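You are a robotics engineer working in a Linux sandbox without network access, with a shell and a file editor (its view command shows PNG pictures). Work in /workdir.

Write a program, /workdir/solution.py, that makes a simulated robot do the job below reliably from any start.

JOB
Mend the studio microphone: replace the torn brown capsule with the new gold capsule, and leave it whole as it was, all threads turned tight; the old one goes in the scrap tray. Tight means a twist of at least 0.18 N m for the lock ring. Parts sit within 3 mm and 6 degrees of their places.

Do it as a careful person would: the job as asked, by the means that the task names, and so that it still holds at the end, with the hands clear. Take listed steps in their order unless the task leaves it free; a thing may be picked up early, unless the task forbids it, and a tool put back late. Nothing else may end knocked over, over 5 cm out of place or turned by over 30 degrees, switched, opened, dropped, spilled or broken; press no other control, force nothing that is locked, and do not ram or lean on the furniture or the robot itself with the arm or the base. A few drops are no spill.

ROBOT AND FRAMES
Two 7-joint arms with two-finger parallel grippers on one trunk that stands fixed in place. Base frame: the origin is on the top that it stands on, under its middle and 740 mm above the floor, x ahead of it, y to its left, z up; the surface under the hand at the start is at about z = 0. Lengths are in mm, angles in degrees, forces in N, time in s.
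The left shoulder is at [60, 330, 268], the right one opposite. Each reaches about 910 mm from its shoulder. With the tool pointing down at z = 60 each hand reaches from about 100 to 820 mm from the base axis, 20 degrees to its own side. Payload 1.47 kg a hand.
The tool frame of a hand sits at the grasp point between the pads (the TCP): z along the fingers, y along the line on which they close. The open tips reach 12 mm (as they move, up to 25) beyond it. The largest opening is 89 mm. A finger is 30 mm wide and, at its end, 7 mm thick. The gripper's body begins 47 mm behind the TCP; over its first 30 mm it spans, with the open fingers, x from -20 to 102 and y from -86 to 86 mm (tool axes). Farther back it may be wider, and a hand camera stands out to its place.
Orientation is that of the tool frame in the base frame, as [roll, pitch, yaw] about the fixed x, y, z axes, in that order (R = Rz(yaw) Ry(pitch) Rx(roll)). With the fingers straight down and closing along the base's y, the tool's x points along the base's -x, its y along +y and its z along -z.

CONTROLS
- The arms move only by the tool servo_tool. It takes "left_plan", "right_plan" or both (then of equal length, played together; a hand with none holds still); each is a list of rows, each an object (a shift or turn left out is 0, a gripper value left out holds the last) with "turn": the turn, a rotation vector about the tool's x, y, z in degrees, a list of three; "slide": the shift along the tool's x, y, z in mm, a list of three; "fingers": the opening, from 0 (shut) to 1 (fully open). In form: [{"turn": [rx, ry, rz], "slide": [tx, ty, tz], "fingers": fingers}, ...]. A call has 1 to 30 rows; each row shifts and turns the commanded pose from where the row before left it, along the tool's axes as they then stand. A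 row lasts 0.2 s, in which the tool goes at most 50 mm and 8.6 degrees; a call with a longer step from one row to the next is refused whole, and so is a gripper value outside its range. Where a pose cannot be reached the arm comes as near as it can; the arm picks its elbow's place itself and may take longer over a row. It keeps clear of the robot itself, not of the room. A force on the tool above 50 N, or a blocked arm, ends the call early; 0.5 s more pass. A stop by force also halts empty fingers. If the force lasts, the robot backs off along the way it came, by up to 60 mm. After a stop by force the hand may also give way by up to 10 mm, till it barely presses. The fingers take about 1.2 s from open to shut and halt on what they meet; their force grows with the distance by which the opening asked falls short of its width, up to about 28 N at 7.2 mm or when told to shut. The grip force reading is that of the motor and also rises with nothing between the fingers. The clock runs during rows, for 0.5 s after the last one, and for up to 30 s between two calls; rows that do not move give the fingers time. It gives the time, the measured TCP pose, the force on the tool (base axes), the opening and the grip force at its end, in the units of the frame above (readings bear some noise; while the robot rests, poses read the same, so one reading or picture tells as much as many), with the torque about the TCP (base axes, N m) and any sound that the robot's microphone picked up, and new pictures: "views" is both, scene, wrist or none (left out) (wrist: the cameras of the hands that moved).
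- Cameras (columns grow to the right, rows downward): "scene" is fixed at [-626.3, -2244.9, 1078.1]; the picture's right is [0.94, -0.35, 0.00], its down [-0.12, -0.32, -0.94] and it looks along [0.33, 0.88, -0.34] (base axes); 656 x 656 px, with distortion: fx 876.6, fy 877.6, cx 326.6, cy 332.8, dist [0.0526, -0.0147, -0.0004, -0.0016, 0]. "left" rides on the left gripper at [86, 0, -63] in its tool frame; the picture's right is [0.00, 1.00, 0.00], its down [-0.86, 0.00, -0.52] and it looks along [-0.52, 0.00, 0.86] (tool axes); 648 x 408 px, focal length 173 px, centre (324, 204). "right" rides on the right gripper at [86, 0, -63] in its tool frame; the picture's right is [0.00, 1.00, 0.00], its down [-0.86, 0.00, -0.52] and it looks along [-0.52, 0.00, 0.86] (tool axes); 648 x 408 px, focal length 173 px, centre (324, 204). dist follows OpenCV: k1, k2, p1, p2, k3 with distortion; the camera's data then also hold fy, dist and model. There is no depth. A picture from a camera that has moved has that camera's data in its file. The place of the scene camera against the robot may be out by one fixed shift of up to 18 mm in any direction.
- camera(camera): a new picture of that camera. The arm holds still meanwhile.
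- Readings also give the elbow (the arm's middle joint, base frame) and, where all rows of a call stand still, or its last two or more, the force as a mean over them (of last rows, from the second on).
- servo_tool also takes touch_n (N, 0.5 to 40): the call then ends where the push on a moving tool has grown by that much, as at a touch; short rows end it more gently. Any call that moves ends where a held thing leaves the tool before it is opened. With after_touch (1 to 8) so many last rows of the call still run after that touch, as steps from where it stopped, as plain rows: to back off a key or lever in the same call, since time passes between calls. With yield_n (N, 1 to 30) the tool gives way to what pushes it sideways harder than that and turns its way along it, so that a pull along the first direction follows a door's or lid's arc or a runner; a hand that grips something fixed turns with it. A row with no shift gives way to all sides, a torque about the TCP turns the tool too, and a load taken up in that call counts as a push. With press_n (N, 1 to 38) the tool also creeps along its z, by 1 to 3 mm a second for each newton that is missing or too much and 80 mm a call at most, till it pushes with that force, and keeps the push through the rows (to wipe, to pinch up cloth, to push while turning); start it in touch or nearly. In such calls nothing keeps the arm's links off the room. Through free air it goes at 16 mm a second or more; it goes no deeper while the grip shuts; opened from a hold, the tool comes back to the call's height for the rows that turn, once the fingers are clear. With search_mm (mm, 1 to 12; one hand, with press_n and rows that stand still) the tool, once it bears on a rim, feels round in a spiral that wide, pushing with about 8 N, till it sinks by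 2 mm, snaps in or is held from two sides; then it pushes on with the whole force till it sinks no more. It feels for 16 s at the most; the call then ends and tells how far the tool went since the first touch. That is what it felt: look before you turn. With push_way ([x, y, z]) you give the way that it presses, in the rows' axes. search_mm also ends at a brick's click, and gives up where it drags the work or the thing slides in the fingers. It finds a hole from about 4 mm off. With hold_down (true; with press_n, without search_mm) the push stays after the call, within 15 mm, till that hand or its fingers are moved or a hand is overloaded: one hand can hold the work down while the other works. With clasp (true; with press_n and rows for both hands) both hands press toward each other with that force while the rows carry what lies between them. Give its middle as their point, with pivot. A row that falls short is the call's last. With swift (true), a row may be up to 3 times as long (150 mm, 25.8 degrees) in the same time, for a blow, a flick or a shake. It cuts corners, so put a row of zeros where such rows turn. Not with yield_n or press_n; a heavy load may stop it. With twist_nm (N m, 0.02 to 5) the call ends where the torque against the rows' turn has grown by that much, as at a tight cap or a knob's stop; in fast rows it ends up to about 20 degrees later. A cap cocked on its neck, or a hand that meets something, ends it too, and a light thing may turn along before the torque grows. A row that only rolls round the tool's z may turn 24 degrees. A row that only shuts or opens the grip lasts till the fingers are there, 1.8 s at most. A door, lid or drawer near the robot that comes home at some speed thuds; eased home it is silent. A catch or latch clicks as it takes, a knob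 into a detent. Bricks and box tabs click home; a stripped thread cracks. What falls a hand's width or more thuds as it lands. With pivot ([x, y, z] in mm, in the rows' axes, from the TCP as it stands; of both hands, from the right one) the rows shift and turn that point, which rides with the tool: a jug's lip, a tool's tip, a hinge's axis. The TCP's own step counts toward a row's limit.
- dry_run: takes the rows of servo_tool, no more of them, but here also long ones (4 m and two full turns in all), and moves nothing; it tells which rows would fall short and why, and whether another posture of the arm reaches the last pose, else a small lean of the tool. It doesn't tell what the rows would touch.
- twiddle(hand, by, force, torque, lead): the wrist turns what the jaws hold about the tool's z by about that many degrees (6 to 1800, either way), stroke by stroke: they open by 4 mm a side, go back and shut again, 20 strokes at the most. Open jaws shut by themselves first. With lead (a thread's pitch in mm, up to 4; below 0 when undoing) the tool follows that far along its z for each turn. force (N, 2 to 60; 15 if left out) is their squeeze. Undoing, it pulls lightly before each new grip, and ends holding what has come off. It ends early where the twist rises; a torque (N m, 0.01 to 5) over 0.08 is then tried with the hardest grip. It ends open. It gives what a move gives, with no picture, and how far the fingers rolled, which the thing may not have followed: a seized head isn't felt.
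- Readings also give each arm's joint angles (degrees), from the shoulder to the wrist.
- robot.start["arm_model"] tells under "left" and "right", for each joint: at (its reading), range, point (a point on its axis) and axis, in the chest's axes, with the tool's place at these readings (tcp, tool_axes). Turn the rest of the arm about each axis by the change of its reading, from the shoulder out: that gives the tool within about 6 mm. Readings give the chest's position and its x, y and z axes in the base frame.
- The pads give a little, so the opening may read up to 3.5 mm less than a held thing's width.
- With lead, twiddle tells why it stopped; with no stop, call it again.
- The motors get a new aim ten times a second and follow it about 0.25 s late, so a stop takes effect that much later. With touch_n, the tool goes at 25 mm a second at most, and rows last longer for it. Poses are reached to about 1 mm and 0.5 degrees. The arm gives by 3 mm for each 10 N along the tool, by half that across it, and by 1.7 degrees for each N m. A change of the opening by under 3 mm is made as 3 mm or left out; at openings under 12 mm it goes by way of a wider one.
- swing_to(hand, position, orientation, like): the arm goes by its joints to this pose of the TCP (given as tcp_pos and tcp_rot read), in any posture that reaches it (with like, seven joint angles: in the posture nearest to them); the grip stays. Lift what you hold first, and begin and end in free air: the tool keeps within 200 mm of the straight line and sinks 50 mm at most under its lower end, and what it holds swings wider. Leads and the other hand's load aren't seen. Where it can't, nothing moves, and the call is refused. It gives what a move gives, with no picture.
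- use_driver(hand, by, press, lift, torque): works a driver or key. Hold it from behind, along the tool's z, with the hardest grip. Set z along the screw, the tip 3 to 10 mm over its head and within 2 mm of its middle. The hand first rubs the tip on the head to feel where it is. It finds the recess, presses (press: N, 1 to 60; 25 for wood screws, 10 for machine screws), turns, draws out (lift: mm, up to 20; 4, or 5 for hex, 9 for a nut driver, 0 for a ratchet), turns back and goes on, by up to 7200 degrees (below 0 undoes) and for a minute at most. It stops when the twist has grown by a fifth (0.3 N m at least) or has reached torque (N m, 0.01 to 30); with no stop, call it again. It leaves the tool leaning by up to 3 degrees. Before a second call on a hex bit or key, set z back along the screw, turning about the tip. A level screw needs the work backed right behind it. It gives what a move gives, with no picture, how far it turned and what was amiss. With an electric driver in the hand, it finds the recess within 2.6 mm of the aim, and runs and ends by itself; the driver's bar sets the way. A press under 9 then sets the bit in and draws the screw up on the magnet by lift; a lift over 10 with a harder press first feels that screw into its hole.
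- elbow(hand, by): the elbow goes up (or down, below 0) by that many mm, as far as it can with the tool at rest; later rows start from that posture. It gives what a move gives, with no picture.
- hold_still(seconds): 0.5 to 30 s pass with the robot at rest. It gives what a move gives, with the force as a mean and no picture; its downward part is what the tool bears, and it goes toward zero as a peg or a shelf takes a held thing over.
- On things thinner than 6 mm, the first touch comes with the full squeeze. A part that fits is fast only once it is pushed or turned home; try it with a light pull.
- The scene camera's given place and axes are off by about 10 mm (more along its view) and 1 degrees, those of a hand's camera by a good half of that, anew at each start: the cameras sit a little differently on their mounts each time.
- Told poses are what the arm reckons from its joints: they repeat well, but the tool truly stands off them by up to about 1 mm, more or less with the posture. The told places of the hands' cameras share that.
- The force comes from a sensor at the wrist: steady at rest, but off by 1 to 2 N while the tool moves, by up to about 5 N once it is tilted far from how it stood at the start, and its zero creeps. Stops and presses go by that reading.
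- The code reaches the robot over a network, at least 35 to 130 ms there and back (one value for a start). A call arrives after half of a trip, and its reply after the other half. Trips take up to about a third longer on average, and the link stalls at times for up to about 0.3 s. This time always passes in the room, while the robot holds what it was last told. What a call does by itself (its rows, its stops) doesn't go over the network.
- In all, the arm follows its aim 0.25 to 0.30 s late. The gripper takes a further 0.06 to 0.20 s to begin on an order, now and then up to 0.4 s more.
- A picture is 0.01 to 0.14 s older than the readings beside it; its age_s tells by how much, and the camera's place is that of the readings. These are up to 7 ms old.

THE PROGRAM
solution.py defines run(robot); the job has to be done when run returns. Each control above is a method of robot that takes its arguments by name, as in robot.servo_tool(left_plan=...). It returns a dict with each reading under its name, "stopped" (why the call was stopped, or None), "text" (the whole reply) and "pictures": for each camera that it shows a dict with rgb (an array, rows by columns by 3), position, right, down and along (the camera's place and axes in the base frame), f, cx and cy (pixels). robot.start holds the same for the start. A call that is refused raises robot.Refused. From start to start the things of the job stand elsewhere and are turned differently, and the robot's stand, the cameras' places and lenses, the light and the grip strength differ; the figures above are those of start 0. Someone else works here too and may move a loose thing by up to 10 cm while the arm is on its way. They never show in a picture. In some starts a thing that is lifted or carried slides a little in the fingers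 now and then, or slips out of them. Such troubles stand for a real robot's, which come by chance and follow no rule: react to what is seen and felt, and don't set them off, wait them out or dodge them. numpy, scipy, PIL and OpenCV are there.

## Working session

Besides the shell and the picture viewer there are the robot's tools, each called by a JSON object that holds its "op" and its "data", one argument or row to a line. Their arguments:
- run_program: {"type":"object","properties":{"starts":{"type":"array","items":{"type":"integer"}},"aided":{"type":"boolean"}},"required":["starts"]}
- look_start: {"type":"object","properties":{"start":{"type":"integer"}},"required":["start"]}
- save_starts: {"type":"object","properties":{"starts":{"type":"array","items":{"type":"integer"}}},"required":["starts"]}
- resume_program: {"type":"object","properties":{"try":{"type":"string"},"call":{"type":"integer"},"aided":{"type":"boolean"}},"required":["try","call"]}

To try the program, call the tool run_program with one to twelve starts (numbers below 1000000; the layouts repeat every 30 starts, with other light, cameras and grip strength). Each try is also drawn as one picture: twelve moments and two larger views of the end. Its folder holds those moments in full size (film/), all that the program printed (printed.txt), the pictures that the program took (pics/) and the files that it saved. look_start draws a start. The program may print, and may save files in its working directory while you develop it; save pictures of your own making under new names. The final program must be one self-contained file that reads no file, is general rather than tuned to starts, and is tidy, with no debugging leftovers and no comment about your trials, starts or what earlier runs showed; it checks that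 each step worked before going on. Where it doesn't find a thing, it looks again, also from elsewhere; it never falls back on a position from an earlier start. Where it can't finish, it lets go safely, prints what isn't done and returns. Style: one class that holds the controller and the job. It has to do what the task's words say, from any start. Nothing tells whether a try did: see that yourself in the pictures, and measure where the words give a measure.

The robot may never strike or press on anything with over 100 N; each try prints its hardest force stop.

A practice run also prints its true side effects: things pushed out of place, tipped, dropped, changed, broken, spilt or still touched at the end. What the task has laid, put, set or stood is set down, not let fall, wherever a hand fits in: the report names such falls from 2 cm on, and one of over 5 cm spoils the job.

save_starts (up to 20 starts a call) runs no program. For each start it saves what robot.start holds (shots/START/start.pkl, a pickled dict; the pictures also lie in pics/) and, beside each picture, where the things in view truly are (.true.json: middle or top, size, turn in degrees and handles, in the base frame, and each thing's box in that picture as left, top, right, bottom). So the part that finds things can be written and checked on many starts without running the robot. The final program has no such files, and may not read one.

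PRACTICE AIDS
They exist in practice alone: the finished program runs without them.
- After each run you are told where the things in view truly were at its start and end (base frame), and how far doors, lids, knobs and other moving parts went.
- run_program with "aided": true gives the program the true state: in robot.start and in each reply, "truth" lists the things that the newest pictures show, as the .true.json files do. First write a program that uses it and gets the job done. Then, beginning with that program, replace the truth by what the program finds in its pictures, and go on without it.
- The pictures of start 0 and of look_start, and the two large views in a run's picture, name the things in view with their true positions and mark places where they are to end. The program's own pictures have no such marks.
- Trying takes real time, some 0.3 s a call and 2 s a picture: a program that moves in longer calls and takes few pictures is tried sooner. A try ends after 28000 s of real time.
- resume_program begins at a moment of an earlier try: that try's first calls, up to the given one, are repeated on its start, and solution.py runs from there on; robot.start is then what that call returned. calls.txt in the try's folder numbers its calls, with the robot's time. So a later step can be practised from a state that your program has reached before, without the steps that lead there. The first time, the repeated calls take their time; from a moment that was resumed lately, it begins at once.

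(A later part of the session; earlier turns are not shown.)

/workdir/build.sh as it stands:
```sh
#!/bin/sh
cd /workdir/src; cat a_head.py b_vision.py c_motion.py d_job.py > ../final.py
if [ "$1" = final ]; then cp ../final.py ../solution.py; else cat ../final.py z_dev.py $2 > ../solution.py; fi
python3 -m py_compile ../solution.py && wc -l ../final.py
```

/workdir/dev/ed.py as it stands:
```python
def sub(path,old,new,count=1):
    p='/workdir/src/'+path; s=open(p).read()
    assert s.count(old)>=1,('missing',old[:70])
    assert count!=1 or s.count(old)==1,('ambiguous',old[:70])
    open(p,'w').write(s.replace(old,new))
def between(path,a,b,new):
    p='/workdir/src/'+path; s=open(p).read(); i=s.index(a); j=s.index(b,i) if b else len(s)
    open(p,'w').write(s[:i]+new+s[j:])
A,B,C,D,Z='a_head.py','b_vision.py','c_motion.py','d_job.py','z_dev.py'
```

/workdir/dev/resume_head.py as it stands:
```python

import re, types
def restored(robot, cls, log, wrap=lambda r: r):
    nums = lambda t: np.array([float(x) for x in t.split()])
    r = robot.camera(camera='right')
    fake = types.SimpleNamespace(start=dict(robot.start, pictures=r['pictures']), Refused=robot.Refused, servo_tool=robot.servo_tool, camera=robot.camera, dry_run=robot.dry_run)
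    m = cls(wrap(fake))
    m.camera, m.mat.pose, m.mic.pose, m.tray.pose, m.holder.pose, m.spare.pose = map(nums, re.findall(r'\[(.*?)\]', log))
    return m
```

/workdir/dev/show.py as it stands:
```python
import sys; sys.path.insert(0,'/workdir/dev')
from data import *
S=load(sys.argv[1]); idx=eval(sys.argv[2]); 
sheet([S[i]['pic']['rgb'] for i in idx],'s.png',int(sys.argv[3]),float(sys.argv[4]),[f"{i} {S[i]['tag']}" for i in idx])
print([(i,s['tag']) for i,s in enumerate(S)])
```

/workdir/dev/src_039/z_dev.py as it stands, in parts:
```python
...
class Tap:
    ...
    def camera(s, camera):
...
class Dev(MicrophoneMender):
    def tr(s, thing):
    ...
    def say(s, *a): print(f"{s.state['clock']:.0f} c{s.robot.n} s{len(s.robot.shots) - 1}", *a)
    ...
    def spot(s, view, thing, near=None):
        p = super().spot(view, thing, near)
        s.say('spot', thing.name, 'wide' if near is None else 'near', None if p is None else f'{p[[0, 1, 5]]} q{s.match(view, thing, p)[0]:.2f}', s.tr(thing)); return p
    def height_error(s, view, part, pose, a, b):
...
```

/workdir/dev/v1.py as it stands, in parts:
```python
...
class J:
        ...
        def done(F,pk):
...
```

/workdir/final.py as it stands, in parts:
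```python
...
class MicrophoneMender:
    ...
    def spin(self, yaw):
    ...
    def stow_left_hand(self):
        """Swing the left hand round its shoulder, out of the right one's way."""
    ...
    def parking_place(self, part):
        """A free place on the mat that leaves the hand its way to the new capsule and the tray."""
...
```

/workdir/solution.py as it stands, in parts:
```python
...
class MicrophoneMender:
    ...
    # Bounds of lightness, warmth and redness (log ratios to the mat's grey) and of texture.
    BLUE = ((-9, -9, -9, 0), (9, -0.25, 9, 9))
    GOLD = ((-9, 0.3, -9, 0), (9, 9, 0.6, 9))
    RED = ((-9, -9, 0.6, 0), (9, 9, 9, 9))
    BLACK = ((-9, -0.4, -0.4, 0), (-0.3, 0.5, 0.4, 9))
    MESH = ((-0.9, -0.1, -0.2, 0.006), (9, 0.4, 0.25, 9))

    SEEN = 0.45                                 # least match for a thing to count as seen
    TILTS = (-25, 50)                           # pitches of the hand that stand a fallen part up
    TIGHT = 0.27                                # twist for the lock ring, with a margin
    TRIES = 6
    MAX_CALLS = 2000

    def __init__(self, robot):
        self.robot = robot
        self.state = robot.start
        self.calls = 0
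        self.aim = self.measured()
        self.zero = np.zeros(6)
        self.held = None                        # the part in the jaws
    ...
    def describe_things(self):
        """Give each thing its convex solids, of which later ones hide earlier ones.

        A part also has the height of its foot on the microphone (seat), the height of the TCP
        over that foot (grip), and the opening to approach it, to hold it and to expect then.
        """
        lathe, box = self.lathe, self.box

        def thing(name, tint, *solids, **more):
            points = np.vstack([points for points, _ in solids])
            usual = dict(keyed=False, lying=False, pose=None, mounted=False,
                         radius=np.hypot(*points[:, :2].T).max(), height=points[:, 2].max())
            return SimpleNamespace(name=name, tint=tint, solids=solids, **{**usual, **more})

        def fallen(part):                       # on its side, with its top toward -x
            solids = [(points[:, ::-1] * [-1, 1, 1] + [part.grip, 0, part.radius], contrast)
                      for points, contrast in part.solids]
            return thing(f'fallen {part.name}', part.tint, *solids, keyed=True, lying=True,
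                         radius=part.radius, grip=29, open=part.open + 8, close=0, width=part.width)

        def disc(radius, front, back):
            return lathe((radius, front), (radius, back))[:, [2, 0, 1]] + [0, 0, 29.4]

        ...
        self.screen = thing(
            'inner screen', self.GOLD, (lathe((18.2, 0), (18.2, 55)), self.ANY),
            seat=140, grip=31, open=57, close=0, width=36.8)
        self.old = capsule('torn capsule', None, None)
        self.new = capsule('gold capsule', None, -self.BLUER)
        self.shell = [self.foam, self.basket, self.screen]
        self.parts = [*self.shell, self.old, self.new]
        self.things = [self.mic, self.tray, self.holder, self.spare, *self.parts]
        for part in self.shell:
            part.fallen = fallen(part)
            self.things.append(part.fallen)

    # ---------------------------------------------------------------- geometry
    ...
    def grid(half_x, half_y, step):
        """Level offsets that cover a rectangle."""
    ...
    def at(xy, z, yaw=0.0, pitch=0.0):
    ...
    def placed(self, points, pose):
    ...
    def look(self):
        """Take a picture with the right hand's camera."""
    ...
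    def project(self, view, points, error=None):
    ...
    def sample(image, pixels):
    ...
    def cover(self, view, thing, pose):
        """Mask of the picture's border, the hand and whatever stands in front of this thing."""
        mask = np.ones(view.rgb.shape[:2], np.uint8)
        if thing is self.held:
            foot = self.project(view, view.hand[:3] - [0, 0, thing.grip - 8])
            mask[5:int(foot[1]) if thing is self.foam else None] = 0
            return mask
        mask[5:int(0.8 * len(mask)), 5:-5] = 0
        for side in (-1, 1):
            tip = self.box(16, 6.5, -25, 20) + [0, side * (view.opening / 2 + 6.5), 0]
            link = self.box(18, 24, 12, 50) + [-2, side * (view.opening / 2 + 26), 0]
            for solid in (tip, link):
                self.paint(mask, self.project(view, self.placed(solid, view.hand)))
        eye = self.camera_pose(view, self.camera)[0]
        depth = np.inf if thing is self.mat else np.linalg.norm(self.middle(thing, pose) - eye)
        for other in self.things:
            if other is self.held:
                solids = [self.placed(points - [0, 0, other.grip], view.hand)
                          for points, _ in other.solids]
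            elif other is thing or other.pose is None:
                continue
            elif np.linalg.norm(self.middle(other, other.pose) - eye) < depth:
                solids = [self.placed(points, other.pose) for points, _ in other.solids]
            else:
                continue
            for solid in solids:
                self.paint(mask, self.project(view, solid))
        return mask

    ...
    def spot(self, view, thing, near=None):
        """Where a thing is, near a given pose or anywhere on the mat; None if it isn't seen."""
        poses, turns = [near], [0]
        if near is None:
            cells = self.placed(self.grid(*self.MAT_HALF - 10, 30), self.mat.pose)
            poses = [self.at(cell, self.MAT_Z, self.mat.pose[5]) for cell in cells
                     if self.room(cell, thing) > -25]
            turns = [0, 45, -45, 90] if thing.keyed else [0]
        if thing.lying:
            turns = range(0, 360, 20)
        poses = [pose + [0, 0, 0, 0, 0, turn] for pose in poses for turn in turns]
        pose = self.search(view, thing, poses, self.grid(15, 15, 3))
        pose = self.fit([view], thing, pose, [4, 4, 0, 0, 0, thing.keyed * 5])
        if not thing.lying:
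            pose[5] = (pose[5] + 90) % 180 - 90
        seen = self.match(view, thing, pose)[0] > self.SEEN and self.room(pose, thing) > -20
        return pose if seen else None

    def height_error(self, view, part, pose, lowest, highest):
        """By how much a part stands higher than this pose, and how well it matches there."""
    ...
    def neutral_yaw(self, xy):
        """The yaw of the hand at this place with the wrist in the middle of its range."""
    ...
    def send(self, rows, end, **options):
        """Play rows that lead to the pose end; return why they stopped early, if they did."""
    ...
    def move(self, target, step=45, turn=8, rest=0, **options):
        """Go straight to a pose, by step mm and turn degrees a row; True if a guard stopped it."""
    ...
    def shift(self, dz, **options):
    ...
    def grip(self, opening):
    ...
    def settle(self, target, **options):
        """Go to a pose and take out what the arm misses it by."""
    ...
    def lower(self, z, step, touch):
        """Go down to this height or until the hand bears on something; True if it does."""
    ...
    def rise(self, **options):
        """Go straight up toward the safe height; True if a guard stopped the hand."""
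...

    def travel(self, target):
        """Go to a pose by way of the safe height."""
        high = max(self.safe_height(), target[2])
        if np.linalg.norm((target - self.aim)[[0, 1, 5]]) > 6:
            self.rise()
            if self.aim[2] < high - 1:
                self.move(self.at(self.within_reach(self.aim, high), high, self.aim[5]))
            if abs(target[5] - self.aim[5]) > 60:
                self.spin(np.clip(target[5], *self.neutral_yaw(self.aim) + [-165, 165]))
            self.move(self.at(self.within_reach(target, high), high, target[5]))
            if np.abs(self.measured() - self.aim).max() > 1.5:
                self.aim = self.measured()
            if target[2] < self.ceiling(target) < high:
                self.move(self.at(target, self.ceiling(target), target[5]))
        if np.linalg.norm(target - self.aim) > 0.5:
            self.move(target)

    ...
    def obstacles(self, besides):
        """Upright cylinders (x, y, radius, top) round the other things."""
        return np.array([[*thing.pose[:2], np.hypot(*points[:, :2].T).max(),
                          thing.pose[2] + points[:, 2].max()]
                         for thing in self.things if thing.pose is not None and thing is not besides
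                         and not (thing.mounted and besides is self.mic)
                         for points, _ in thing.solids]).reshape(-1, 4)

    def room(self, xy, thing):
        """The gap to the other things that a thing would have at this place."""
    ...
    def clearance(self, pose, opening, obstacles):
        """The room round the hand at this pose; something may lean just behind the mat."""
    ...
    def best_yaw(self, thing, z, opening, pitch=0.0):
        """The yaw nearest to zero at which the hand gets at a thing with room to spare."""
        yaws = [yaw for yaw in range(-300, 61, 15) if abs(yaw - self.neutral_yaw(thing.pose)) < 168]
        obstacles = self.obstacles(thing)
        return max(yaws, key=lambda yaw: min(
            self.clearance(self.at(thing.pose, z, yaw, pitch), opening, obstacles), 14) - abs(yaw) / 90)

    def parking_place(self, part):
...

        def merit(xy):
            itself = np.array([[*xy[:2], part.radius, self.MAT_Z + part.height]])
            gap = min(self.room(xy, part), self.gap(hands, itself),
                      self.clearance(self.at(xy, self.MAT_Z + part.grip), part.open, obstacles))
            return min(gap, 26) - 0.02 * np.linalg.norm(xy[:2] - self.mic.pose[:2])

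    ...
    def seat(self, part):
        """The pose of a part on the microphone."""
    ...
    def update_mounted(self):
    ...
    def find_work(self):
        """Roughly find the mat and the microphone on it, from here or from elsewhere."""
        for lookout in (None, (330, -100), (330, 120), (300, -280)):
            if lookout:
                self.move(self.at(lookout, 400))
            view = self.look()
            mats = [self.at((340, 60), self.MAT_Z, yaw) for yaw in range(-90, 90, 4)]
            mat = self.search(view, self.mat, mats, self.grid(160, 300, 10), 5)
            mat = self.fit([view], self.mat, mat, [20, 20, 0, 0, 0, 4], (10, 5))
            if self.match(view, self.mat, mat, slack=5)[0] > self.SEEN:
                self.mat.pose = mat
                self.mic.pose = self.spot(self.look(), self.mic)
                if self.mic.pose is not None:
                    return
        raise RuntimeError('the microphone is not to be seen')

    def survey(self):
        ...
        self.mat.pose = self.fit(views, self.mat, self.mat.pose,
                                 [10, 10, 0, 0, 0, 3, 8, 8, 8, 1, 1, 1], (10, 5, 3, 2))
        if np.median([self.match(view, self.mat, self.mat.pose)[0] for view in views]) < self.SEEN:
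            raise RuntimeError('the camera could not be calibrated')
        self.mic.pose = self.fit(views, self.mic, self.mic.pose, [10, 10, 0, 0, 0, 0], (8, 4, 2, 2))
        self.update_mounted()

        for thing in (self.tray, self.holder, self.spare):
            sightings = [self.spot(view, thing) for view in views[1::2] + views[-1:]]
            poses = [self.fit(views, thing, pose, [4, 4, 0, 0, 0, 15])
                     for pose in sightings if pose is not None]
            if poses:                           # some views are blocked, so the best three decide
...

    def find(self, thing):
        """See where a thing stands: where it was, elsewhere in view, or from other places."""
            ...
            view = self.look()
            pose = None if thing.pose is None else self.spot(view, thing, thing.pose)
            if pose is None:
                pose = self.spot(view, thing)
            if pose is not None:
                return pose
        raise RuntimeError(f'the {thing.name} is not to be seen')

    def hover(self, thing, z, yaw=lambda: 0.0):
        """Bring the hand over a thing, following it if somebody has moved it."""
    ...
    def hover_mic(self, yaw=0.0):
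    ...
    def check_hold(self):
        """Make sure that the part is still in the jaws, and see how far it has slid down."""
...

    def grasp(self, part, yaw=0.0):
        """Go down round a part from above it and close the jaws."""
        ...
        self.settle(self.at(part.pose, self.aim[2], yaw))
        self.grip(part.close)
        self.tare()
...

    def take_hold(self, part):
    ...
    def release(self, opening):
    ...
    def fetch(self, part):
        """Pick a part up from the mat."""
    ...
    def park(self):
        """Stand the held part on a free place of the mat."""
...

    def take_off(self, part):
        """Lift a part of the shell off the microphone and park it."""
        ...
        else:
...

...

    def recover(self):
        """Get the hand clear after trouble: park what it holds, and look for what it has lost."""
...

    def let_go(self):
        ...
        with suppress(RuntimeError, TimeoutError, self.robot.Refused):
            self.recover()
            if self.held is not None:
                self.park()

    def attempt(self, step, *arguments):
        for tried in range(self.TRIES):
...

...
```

View /workdir/v/s.png

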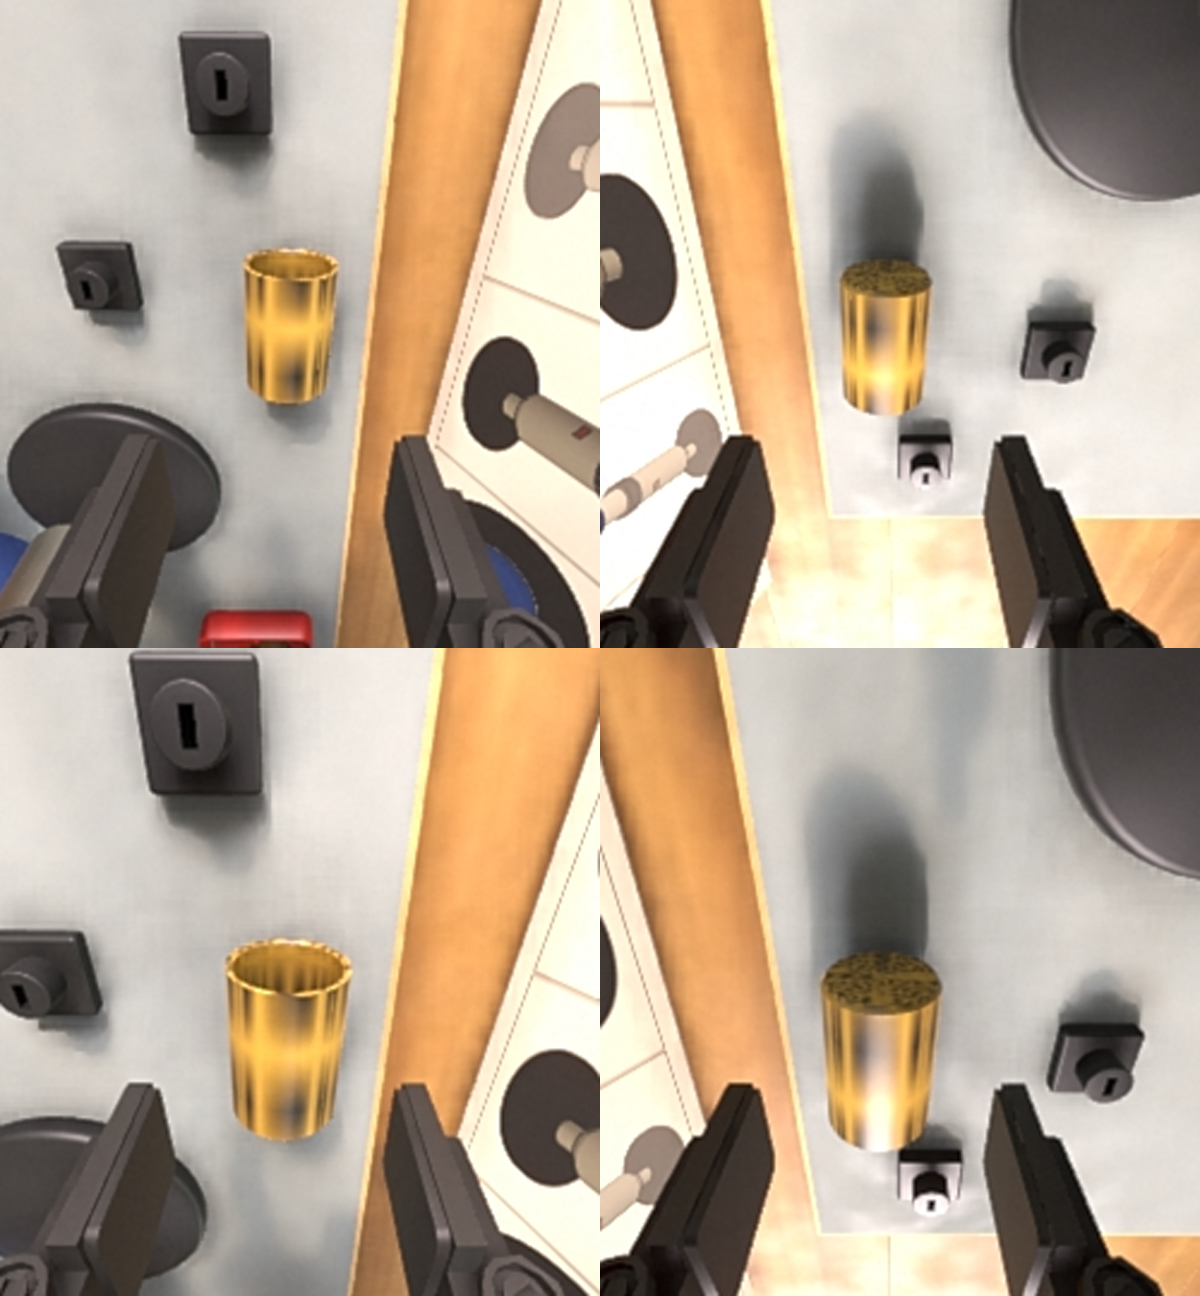

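```bash
cd /workdir/dev && cat > e18.py <<'EOF'
from ed import *
# head
sub(A, "usual = dict(keyed=False, lying=False, pose=None, mounted=False,", "usual = dict(keyed=False, lying=False, twin=None, pose=None, mounted=False,")
between(A, "        def fallen(part):", "        def disc(", '''        def fallen(part, waist):                # on its side about its waist, the top toward -x
            solids = [(points[:, ::-1] * [-1, 1, 1] + [waist, 0, part.radius], contrast)
                      for points, contrast in part.solids]
            return thing(f'fallen {part.name}', part.tint, *solids, keyed=True, lying=True,
                         twin=part, radius=part.radius, grip=30, open=part.open + 8,
                         close=part.close, width=part.width)

''')
sub(A, '''        for part in self.shell:
            part.fallen = fallen(part)
            self.things.append(part.fallen)
''', '''        for part, waist in zip(self.shell, (44, 46, 27.5)):
            part.twin = fallen(part, waist)
            self.things.append(part.twin)
''')
sub(A, '''        over that foot (grip), and the opening to approach it, to hold it and to expect then.
''', '''        over that foot (grip), and the opening to approach it, to hold it and to expect then.
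        A part of the shell has a twin, which is the same part lying on its side.
''')
sub(A, "    TRIES = 6\n", "    TRIES = 8\n")
sub(A, "    TILTS = (-25, 50)", "    SURE = 0.75                                 # below this, a part may have fallen over\n    TILTS = (-25, 50)")
# vision
sub(B, "elif other is thing or other.pose is None:", "elif other in (thing, thing.twin) or other.pose is None:")
sub(B, '''        """Where a thing is, near a given pose or anywhere on the mat; None if it isn't seen."""''',
       '''        """The pose and match of a thing near a pose or anywhere on the mat; None, 0 if unseen."""''')
sub(B, '''        seen = self.match(view, thing, pose)[0] > self.SEEN and self.room(pose, thing) > -20
        return pose if seen else None
''', '''        match = self.match(view, thing, pose)[0]
        return (pose, match) if match > self.SEEN and self.room(pose, thing) > -20 else (None, 0)

    def sight(self, view, thing, near):
        """Spot a thing near a pose, if one is given, or else anywhere on the mat."""
        pose, match = self.spot(view, thing, near)
        return self.spot(view, thing) if pose is None and near is not None else (pose, match)
''')
# motion
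sub(C, '''                         for thing in self.things if thing.pose is not None and thing is not besides
''', '''                         for thing in self.things
                         if thing.pose is not None and thing not in (besides, besides.twin)
''')
sub(C, '''        obstacles = self.obstacles(thing)
        return max(yaws''', '''        if thing.lying:                         # the jaws have to close across it
            yaws = [yaw for yaw in yaws if abs((yaw - thing.pose[5] + 90) % 180 - 90) < 16]
        obstacles = self.obstacles(thing)
        return max(yaws''')
between(C, "        def merit(xy):", None, '''        stances, farthest = [np.zeros(6)], 660
        if part.lying:                          # the hand will lean there, with the wrist behind it
            stances += [self.at((0, 0), 0, pitch=pitch) for pitch in self.TILTS]
            stances.append(self.at((92, 0), 77, pitch=self.TILTS[1]))
            farthest = 580

        def merit(xy):
            itself = np.array([[*xy[:2], part.radius, self.MAT_Z + part.height]])
            poses = self.at(xy, self.MAT_Z + part.grip) + stances
            gap = min(self.room(xy, part), self.gap(hands, itself),
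                      *(self.clearance(pose, part.open, obstacles) for pose in poses))
            return min(gap, 26) - 0.02 * np.linalg.norm(xy[:2] - self.mic.pose[:2])

        places = [xy for xy in self.placed(self.grid(*self.MAT_HALF - 36, 20), self.mat.pose)
                  if 240 < np.linalg.norm(xy[:2] - self.SHOULDER) < farthest
                  and np.linalg.norm(xy[:2] - self.LEFT_SHOULDER) > 215 and self.neutral_yaw(xy) > -168]
        return self.at(max(places, key=merit), self.MAT_Z)

''')
# job
sub(D, "self.mic.pose = self.spot(self.look(), self.mic)", "self.mic.pose = self.spot(self.look(), self.mic)[0]")
sub(D, "sightings = [self.spot(view, thing) for view", "sightings = [self.spot(view, thing)[0] for view")
sub(D, '''            pose = None if thing.pose is None else self.spot(view, thing, thing.pose)
            if pose is None:
                pose = self.spot(view, thing)
            if pose is not None:
''', '''            pose, match = self.sight(view, thing, thing.pose)
            if thing.twin and match < self.SURE:
                twin_pose, twin_match = self.sight(view, thing.twin, pose)
                if twin_match > match + 0.1:
                    thing.pose, thing.twin.pose = None, twin_pose
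                    raise RuntimeError(f'the {thing.twin.name} is seen, not the {thing.name}')
            if pose is not None:
''')
between(D, "    def grasp(self, part, yaw=0.0):", "        self.grip(part.close)", '''    def grasp(self, part, yaw=0.0, pitch=0.0):
        """Go down round a part from above it and close the jaws."""
        self.settle(self.at(part.pose, self.aim[2], yaw, pitch))
        if self.lower(part.pose[2] + part.grip, 5, 5):
            raise RuntimeError(f'the hand met something on its way to the {part.name}')
        self.settle(self.at(part.pose, self.aim[2], yaw, pitch))
''')
sub(D, "    def take_off(self, part):", '''    def top_toward_camera(self, fallen):
        """Whether a fallen part under the hand has its top, not its foot, toward the camera."""
        if fallen is not self.screen.twin:
            return np.cos(np.radians(fallen.pose[5])) > 0
        view = self.look()                      # its top is speckled, its inside streaked lengthwise
        face = np.mgrid[:1, -9:9.1:0.5, -9:9.1:0.5].T[:, :, 0] + [-27.5, 0, fallen.radius]
        patch = self.sample(view.log, self.project(view, face + fallen.pose[:3]))
        along, across = (np.abs(np.diff(patch, axis=axis)).mean() for axis in (0, 1))
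        print('grain', along, across, along / across); cv2.imwrite(f'grain{self.calls}.png', view.rgb[..., ::-1].astype(np.uint8))
        return along > 0.4 * across

    def stand_up(self, fallen):
        """Lay a fallen part on a free place, take it again with the hand leaning, and tip it up."""
        self.fetch(fallen)
        self.park()
        self.hover(fallen, self.MAT_Z + fallen.height + self.TIPS + 5)
        first, last = self.TILTS if self.top_toward_camera(fallen) else self.TILTS[::-1]
        self.grasp(fallen, pitch=first)
        self.take_hold(fallen)
        self.shift(45, step=5)
        self.move(self.at(self.aim, self.aim[2], pitch=last))
        self.lower(self.MAT_Z + fallen.grip, 2, 3)
        part = self.release(fallen.open).twin
        part.pose = self.at(self.aim, self.MAT_Z)
        self.level()
        part.pose = self.find(part)

    def take_off(self, part):''')
sub(C, "    def travel(self, target):", '''    def level(self):
        """Lift a leaning hand clear and point its fingers down."""
        if abs(self.aim[4]) > 5:
            self.shift(60, step=15)
            self.move(self.at(self.aim, self.aim[2] + 30, self.aim[5]))

    def travel(self, target):''')
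between(D, "    def recover(self):", "    def attempt(", '''    def clear_hand(self):
        """After trouble, get the hand clear and park any part of the shell that it holds."""
        self.send([{}] * 5, self.aim)
        try:
            self.check_hold()
        except RuntimeError:
            self.lost, self.held = self.held, None
        if self.held is None:
            self.grip(self.state['right_gripper_width'] + 14)
        if self.mic.pose is not None:
            self.level()
            self.rise(step=8)
        if self.held is not None and self.held.twin:
            self.park()

    def retrieve(self):
        """Look for a part that has got away, and stand up any that has fallen over."""
        if self.lost in self.parts:
            part = self.lost
            part.mounted, part.pose = False, None
            self.hover_mic()
            part.mounted = self.height_error(self.look(), part, self.seat(part), -3, 45)[1] > 0.6
            self.update_mounted()
        self.lost = None
        for part in self.shell:
            if part.twin.pose is not None:
                self.stand_up(part.twin)
            elif part.pose is None and not part.mounted:
                part.pose = self.find(part)

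    def let_go(self):
        """Set down what is held and lift the hand clear, as far as that can be done."""
        self.calls = 0
        with suppress(RuntimeError, TimeoutError, self.robot.Refused):
            self.clear_hand()
            if self.held is not None:
                self.park()

''')
sub(D, '''                    self.recover()
''', '''                    self.clear_hand()
                    self.retrieve()
''')
# dev tail
sub(Z, '''        p = super().spot(view, thing, near)
        s.say('spot', thing.name, 'wide' if near is None else 'near', None if p is None else f'{p[[0, 1, 5]]} q{s.match(view, thing, p)[0]:.2f}', s.tr(thing)); return p''',
'''        p, q = super().spot(view, thing, near)
        s.say('spot', thing.name, 'wide' if near is None else 'near', None if p is None else f'{p[[0, 1, 5]]} q{q:.2f}', s.tr(thing)); return p, q
    def best_yaw(s, thing, z, opening, pitch=0.0):
        y = super().best_yaw(thing, z, opening, pitch); s.say('yaw', thing.name, y, 'clear %.0f' % s.clearance(s.at(thing.pose, z, y, pitch), opening, s.obstacles(thing))); return y''')
EOF
python3 e18.py && cd .. && cat > dev/r2.py <<'EOF'
def run(robot):
    with open('log.txt', 'w') as f, contextlib.redirect_stdout(f):
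        m = restored(robot, Dev, LOG, Tap)
        try:
            setup(m)
            for part in m.shell[::-1][:N]:
                m.attempt(m.put_on, part)
            print('The microphone is mended')
        except Exception: print('CRASH', traceback.format_exc()[-900:])
        finally: pickle.dump(m.robot.shots, open('shots.pkl', 'wb'))
    print(*[l[:200] for l in open('log.txt') if l.startswith(('Trying', 'Stopped', 'The mic', 'CRASH', 'grain'))], end='')
EOF
cat > dev/s33200.py <<EOF
LOG = '''$(grep ' cam \[' runs/039_start33200/log.txt)'''
N = 1
def setup(m):
    m.new.mounted = True; m.update_mounted(); m.unlocked = True; m.undone = 800
    m.foam.pose = m.at((205, 2), 12); m.basket.pose = m.at((203, 141), 12); m.screen.pose = m.at((405, 160), 12)
EOF
./build.sh; cat dev/resume_head.py dev/r2.py dev/s33200.py >> solution.py; python3 -m py_compile solution.py; grep -h "spot \(inner\|head\|windscreen\)" runs/03[5789]*/log.txt | grep -v None | grep -o "spot [a-z]*\|q[01]\.[0-9]*" | paste - - | awk '{q=substr($3,2); b=int(q*20)/20; h[$2" "b]++} END{for(k in h) print k, h[k]}' | sort
```

```text
1118 ../final.py
head 0.85 15
head 0.9 84
head 0.95 46
inner 0.45 20
inner 0.5 3
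inner 0.55 1
inner 0.6 5
inner 0.65 10
inner 0.7 17
inner 0.75 26
inner 0.8 28
inner 0.85 24
inner 0.9 29
inner 0.95 25
windscreen 0.7 12
windscreen 0.75 37
windscreen 0.8 56
windscreen 0.85 35
windscreen 0.9 6
```

{"op": "resume_program", "data": {
  "try": "039_start33200",
  "call": 253
}}

```text
start 33200: the program ran to its end; ended at 934 s after 412 calls; force stops 0; side effects: mic screen is still touched; picture: runs/042_start33200/film.png
truly, at the start (base frame, mm): windscreen middle [305.0, 80.0, 199.0], turned -90.0 degrees; new gold capsule middle [325.0, 210.0, 44.0], turned -90.0 degrees; lock ring middle [305.0, 80.0, 151.0], turned -90.0 degrees; mic scrap top [380.0, -110.0, 16.0], turned -90.0 degrees; studio microphone middle [305.0, 80.0, 90.0], turned -90.0 degrees; scrap tray middle [380.0, -110.0, 23.0], turned -90.0 degrees; microphone board middle [305.0, 80.0, 16.0], turned -90.0 degrees; microphone leaflet middle [584.0, 207.0, 133.0], turned -92.0 degrees
truly, at the end (base frame, mm): inner screen middle [302.0, 81.0, 251.0], turned 166.0 degrees; head basket middle [204.0, 141.0, 45.0], turned -90.0 degrees; windscreen middle [205.0, 2.0, 49.0], turned -91.0 degrees; new gold capsule middle [305.0, 81.0, 181.0], turned -90.0 degrees; lock ring middle [203.0, 140.0, 20.0], turned -180.0 degrees; torn brown capsule middle [385.0, -114.0, 20.0], turned -88.0 degrees; mic scrap top [380.0, -110.0, 16.0], turned -90.0 degrees; studio microphone middle [305.0, 81.0, 90.0], turned -90.0 degrees; microphone board middle [305.0, 80.0, 16.0], turned -90.0 degrees; scrap tray middle [380.0, -110.0, 23.0], turned -90.0 degrees; microphone leaflet middle [584.0, 207.0, 133.0], turned -92.0 degrees
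Trying again: the fallen inner screen is seen, not the inner screen
 grain 0.010273903 0.023199288 0.44285423
 Trying again: the inner screen does not go on
 Trying again: the inner screen does not go on
 Trying again: the inner screen does not go on
 Trying again: the inner screen does not go on
 Trying again: the inner screen does not go on
 Trying again: the inner screen does not go on
 CRASH Traceback (most recent call last):
```

```bash
cd /workdir && head -40 runs/042_start33200/log.txt; python3 dev/show.py 042_start33200 "range(0,12)" 3 0.8 >/dev/null
```

```text
381 c0 s-1 STEP put_on inner screen
384 c2 s-1 yaw inner screen 0 clear 28
385 c4 s0 spot inner screen near None 
385 c4 s0 spot inner screen wide [415.5 186.3  -0.1] q0.52 
385 c4 s0 spot fallen inner screen near [407.8 195.6  84.4] q0.90 
Trying again: the fallen inner screen is seen, not the inner screen
393 c8 s0 yaw fallen inner screen -90 clear -5
398 c12 s1 spot fallen inner screen near [406.9 194.8  87.6] q0.99 
398 c12 s1 yaw fallen inner screen -90 clear -5
399 c14 s2 spot fallen inner screen near [407.9 192.7  87.2] q0.97 
406 c18 s2 lower 42.0 False [408.3 192.7  42.2]
411 c23 s2 grip 0 36.8 Mz -0.01 undone 800 [408.3 192.6  42.  -89.9]
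414 c25 s2 place [ -40.7 -179.7]
429 c33 s2 lower 40.0 True [264.3 -99.1  42.1]
431 c36 s3 spot fallen inner screen near [ 262.6 -101.4    0.2] q0.98 
432 c38 s4 spot fallen inner screen near [ 262.6 -101.3    0.3] q0.96 
grain 0.010273903 0.023199288 0.44285423
439 c42 s5 lower 42.0 False [ 263.1 -101.2   42. ]
445 c47 s5 grip 0 36.4 Mz -0.01 undone 800 [ 261.5 -101.3   42.     0.1]
460 c54 s5 lower 42.0 True [ 261.7 -101.3   47.8]
465 c58 s6 spot inner screen near [ 259.3 -100.1    0. ] q0.93 
468 c60 s6 yaw inner screen 0 clear 18
469 c62 s7 spot inner screen near [ 258.7 -100.3    0. ] q0.91 
469 c62 s7 yaw inner screen 0 clear 17
470 c64 s8 spot inner screen near [ 259.7 -100.1    0. ] q0.89 
475 c67 s8 lower 43.0 False [259.6 -99.6  43.5]
478 c69 s8 grip 0 36.4 Mz 0.00 undone 800 [259.3 -99.9  43.3   0.2]
485 c74 s9 spot microphone near [304.7  80.8   0. ] q1.00 
494 c80 s9 lower 181.5 True [305.1  80.5 233.7]
506 c89 s9 lower 181.5 True [307.6  80.4 233.6]
514 c95 s9 lower 181.5 True [302.4  80.1 233.7]
Trying again: the inner screen does not go on
518 c98 s9 place [99.7 80. ]
529 c104 s9 lower 41.0 True [404.1 161.2  43.5]
531 c107 s10 spot inner screen near [401.2 162.3   0. ] q0.84 
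534 c109 s10 yaw inner screen 0 clear 25
535 c111 s11 spot inner screen near [404.3 161.6   0. ] q0.91 
535 c111 s11 yaw inner screen 0 clear 28
536 c113 s12 spot inner screen near [404.  161.4   0. ] q0.87 
536 c113 s12 yaw inner screen 0 clear 27
```

View /workdir/v/s.png

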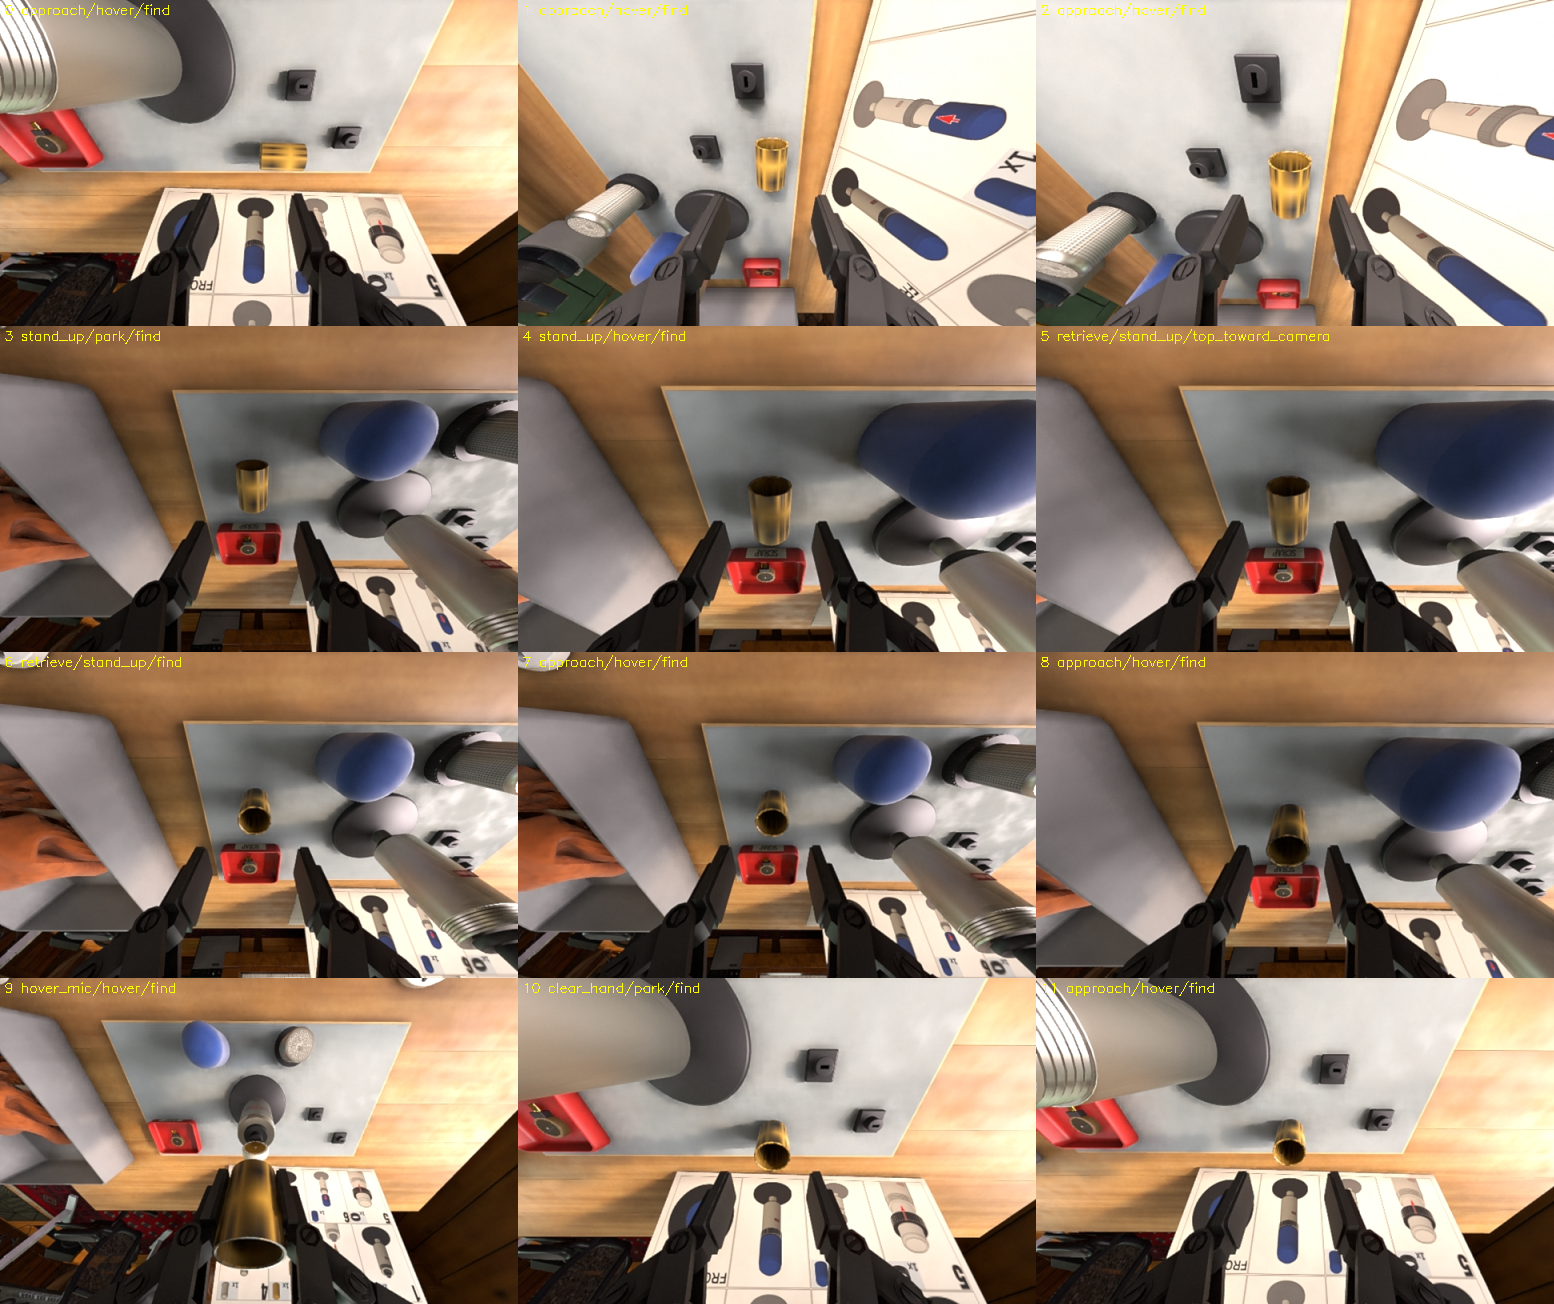

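```bash
cd /workdir && cat > dev/x1.py <<'EOF'
def lay_down(m, part, flip=False):
    first, last = m.TILTS if flip else m.TILTS[::-1]
    m.fetch(part); place = m.parking_place(part.twin)
    m.travel(m.at(place, 12 + part.grip + 25)); m.lower(12 + part.grip - 2, 2, 3); m.release(part.open); part.pose = place
    m.shift(60); m.grasp(part, pitch=first); m.take_hold(part); m.shift(50, step=5)
    m.move(m.at(m.aim, m.aim[2], pitch=last)); m.lower(12 + 29, 2, 3); m.release(part.open + 8); m.level()
    return place
def run(robot):
    tap = Tap(robot); out = []
    with open('log.txt', 'w') as f, contextlib.redirect_stdout(f):
        try:
            m = Dev(tap); m.stow_left_hand(); m.attempt(m.survey)
            for p in m.shell: m.attempt(m.take_off, p)
            place = lay_down(m, m.screen); fa = m.screen.twin; fa.pose = place
            for yaw, label in ((0, 'top'), (-180, 'foot')):
                m.grip(fa.open); m.hover(fa, 130, lambda: yaw); m.hover(fa, 80, lambda: yaw)
                out.append((label, 'hover', m.look(), fa.pose.copy()))
                m.grasp(fa, yaw); here = m.aim.copy(); pose = fa.pose.copy(); m.take_hold(fa); m.shift(12, step=3)
                out.append((label, 'low', m.look(), None)); m.rise()
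                for y in (0, -90, -180, -260):
                    m.spin(y); out.append((label, y, m.look(), None))
                m.spin(yaw); m.move(here + [0, 0, 20, 0, 0, 0]); m.lower(40, 2, 3); m.release(fa.open); fa.pose = pose; m.shift(60)
        except Exception: print('CRASH', traceback.format_exc()[-900:])
    for o in out: o[2].rgb = o[2].rgb.astype(np.uint8); del o[2].log, o[2].tint
    pickle.dump((out, m.camera, m.mount, m.lens), open('ends.pkl', 'wb'))
    print(len(out), *[l[:200] for l in open('log.txt') if l.startswith(('Trying', 'Stopped', 'CRASH'))], end='')
EOF
./build.sh x ../dev/x1.py
```

```text
1118 ../final.py
```

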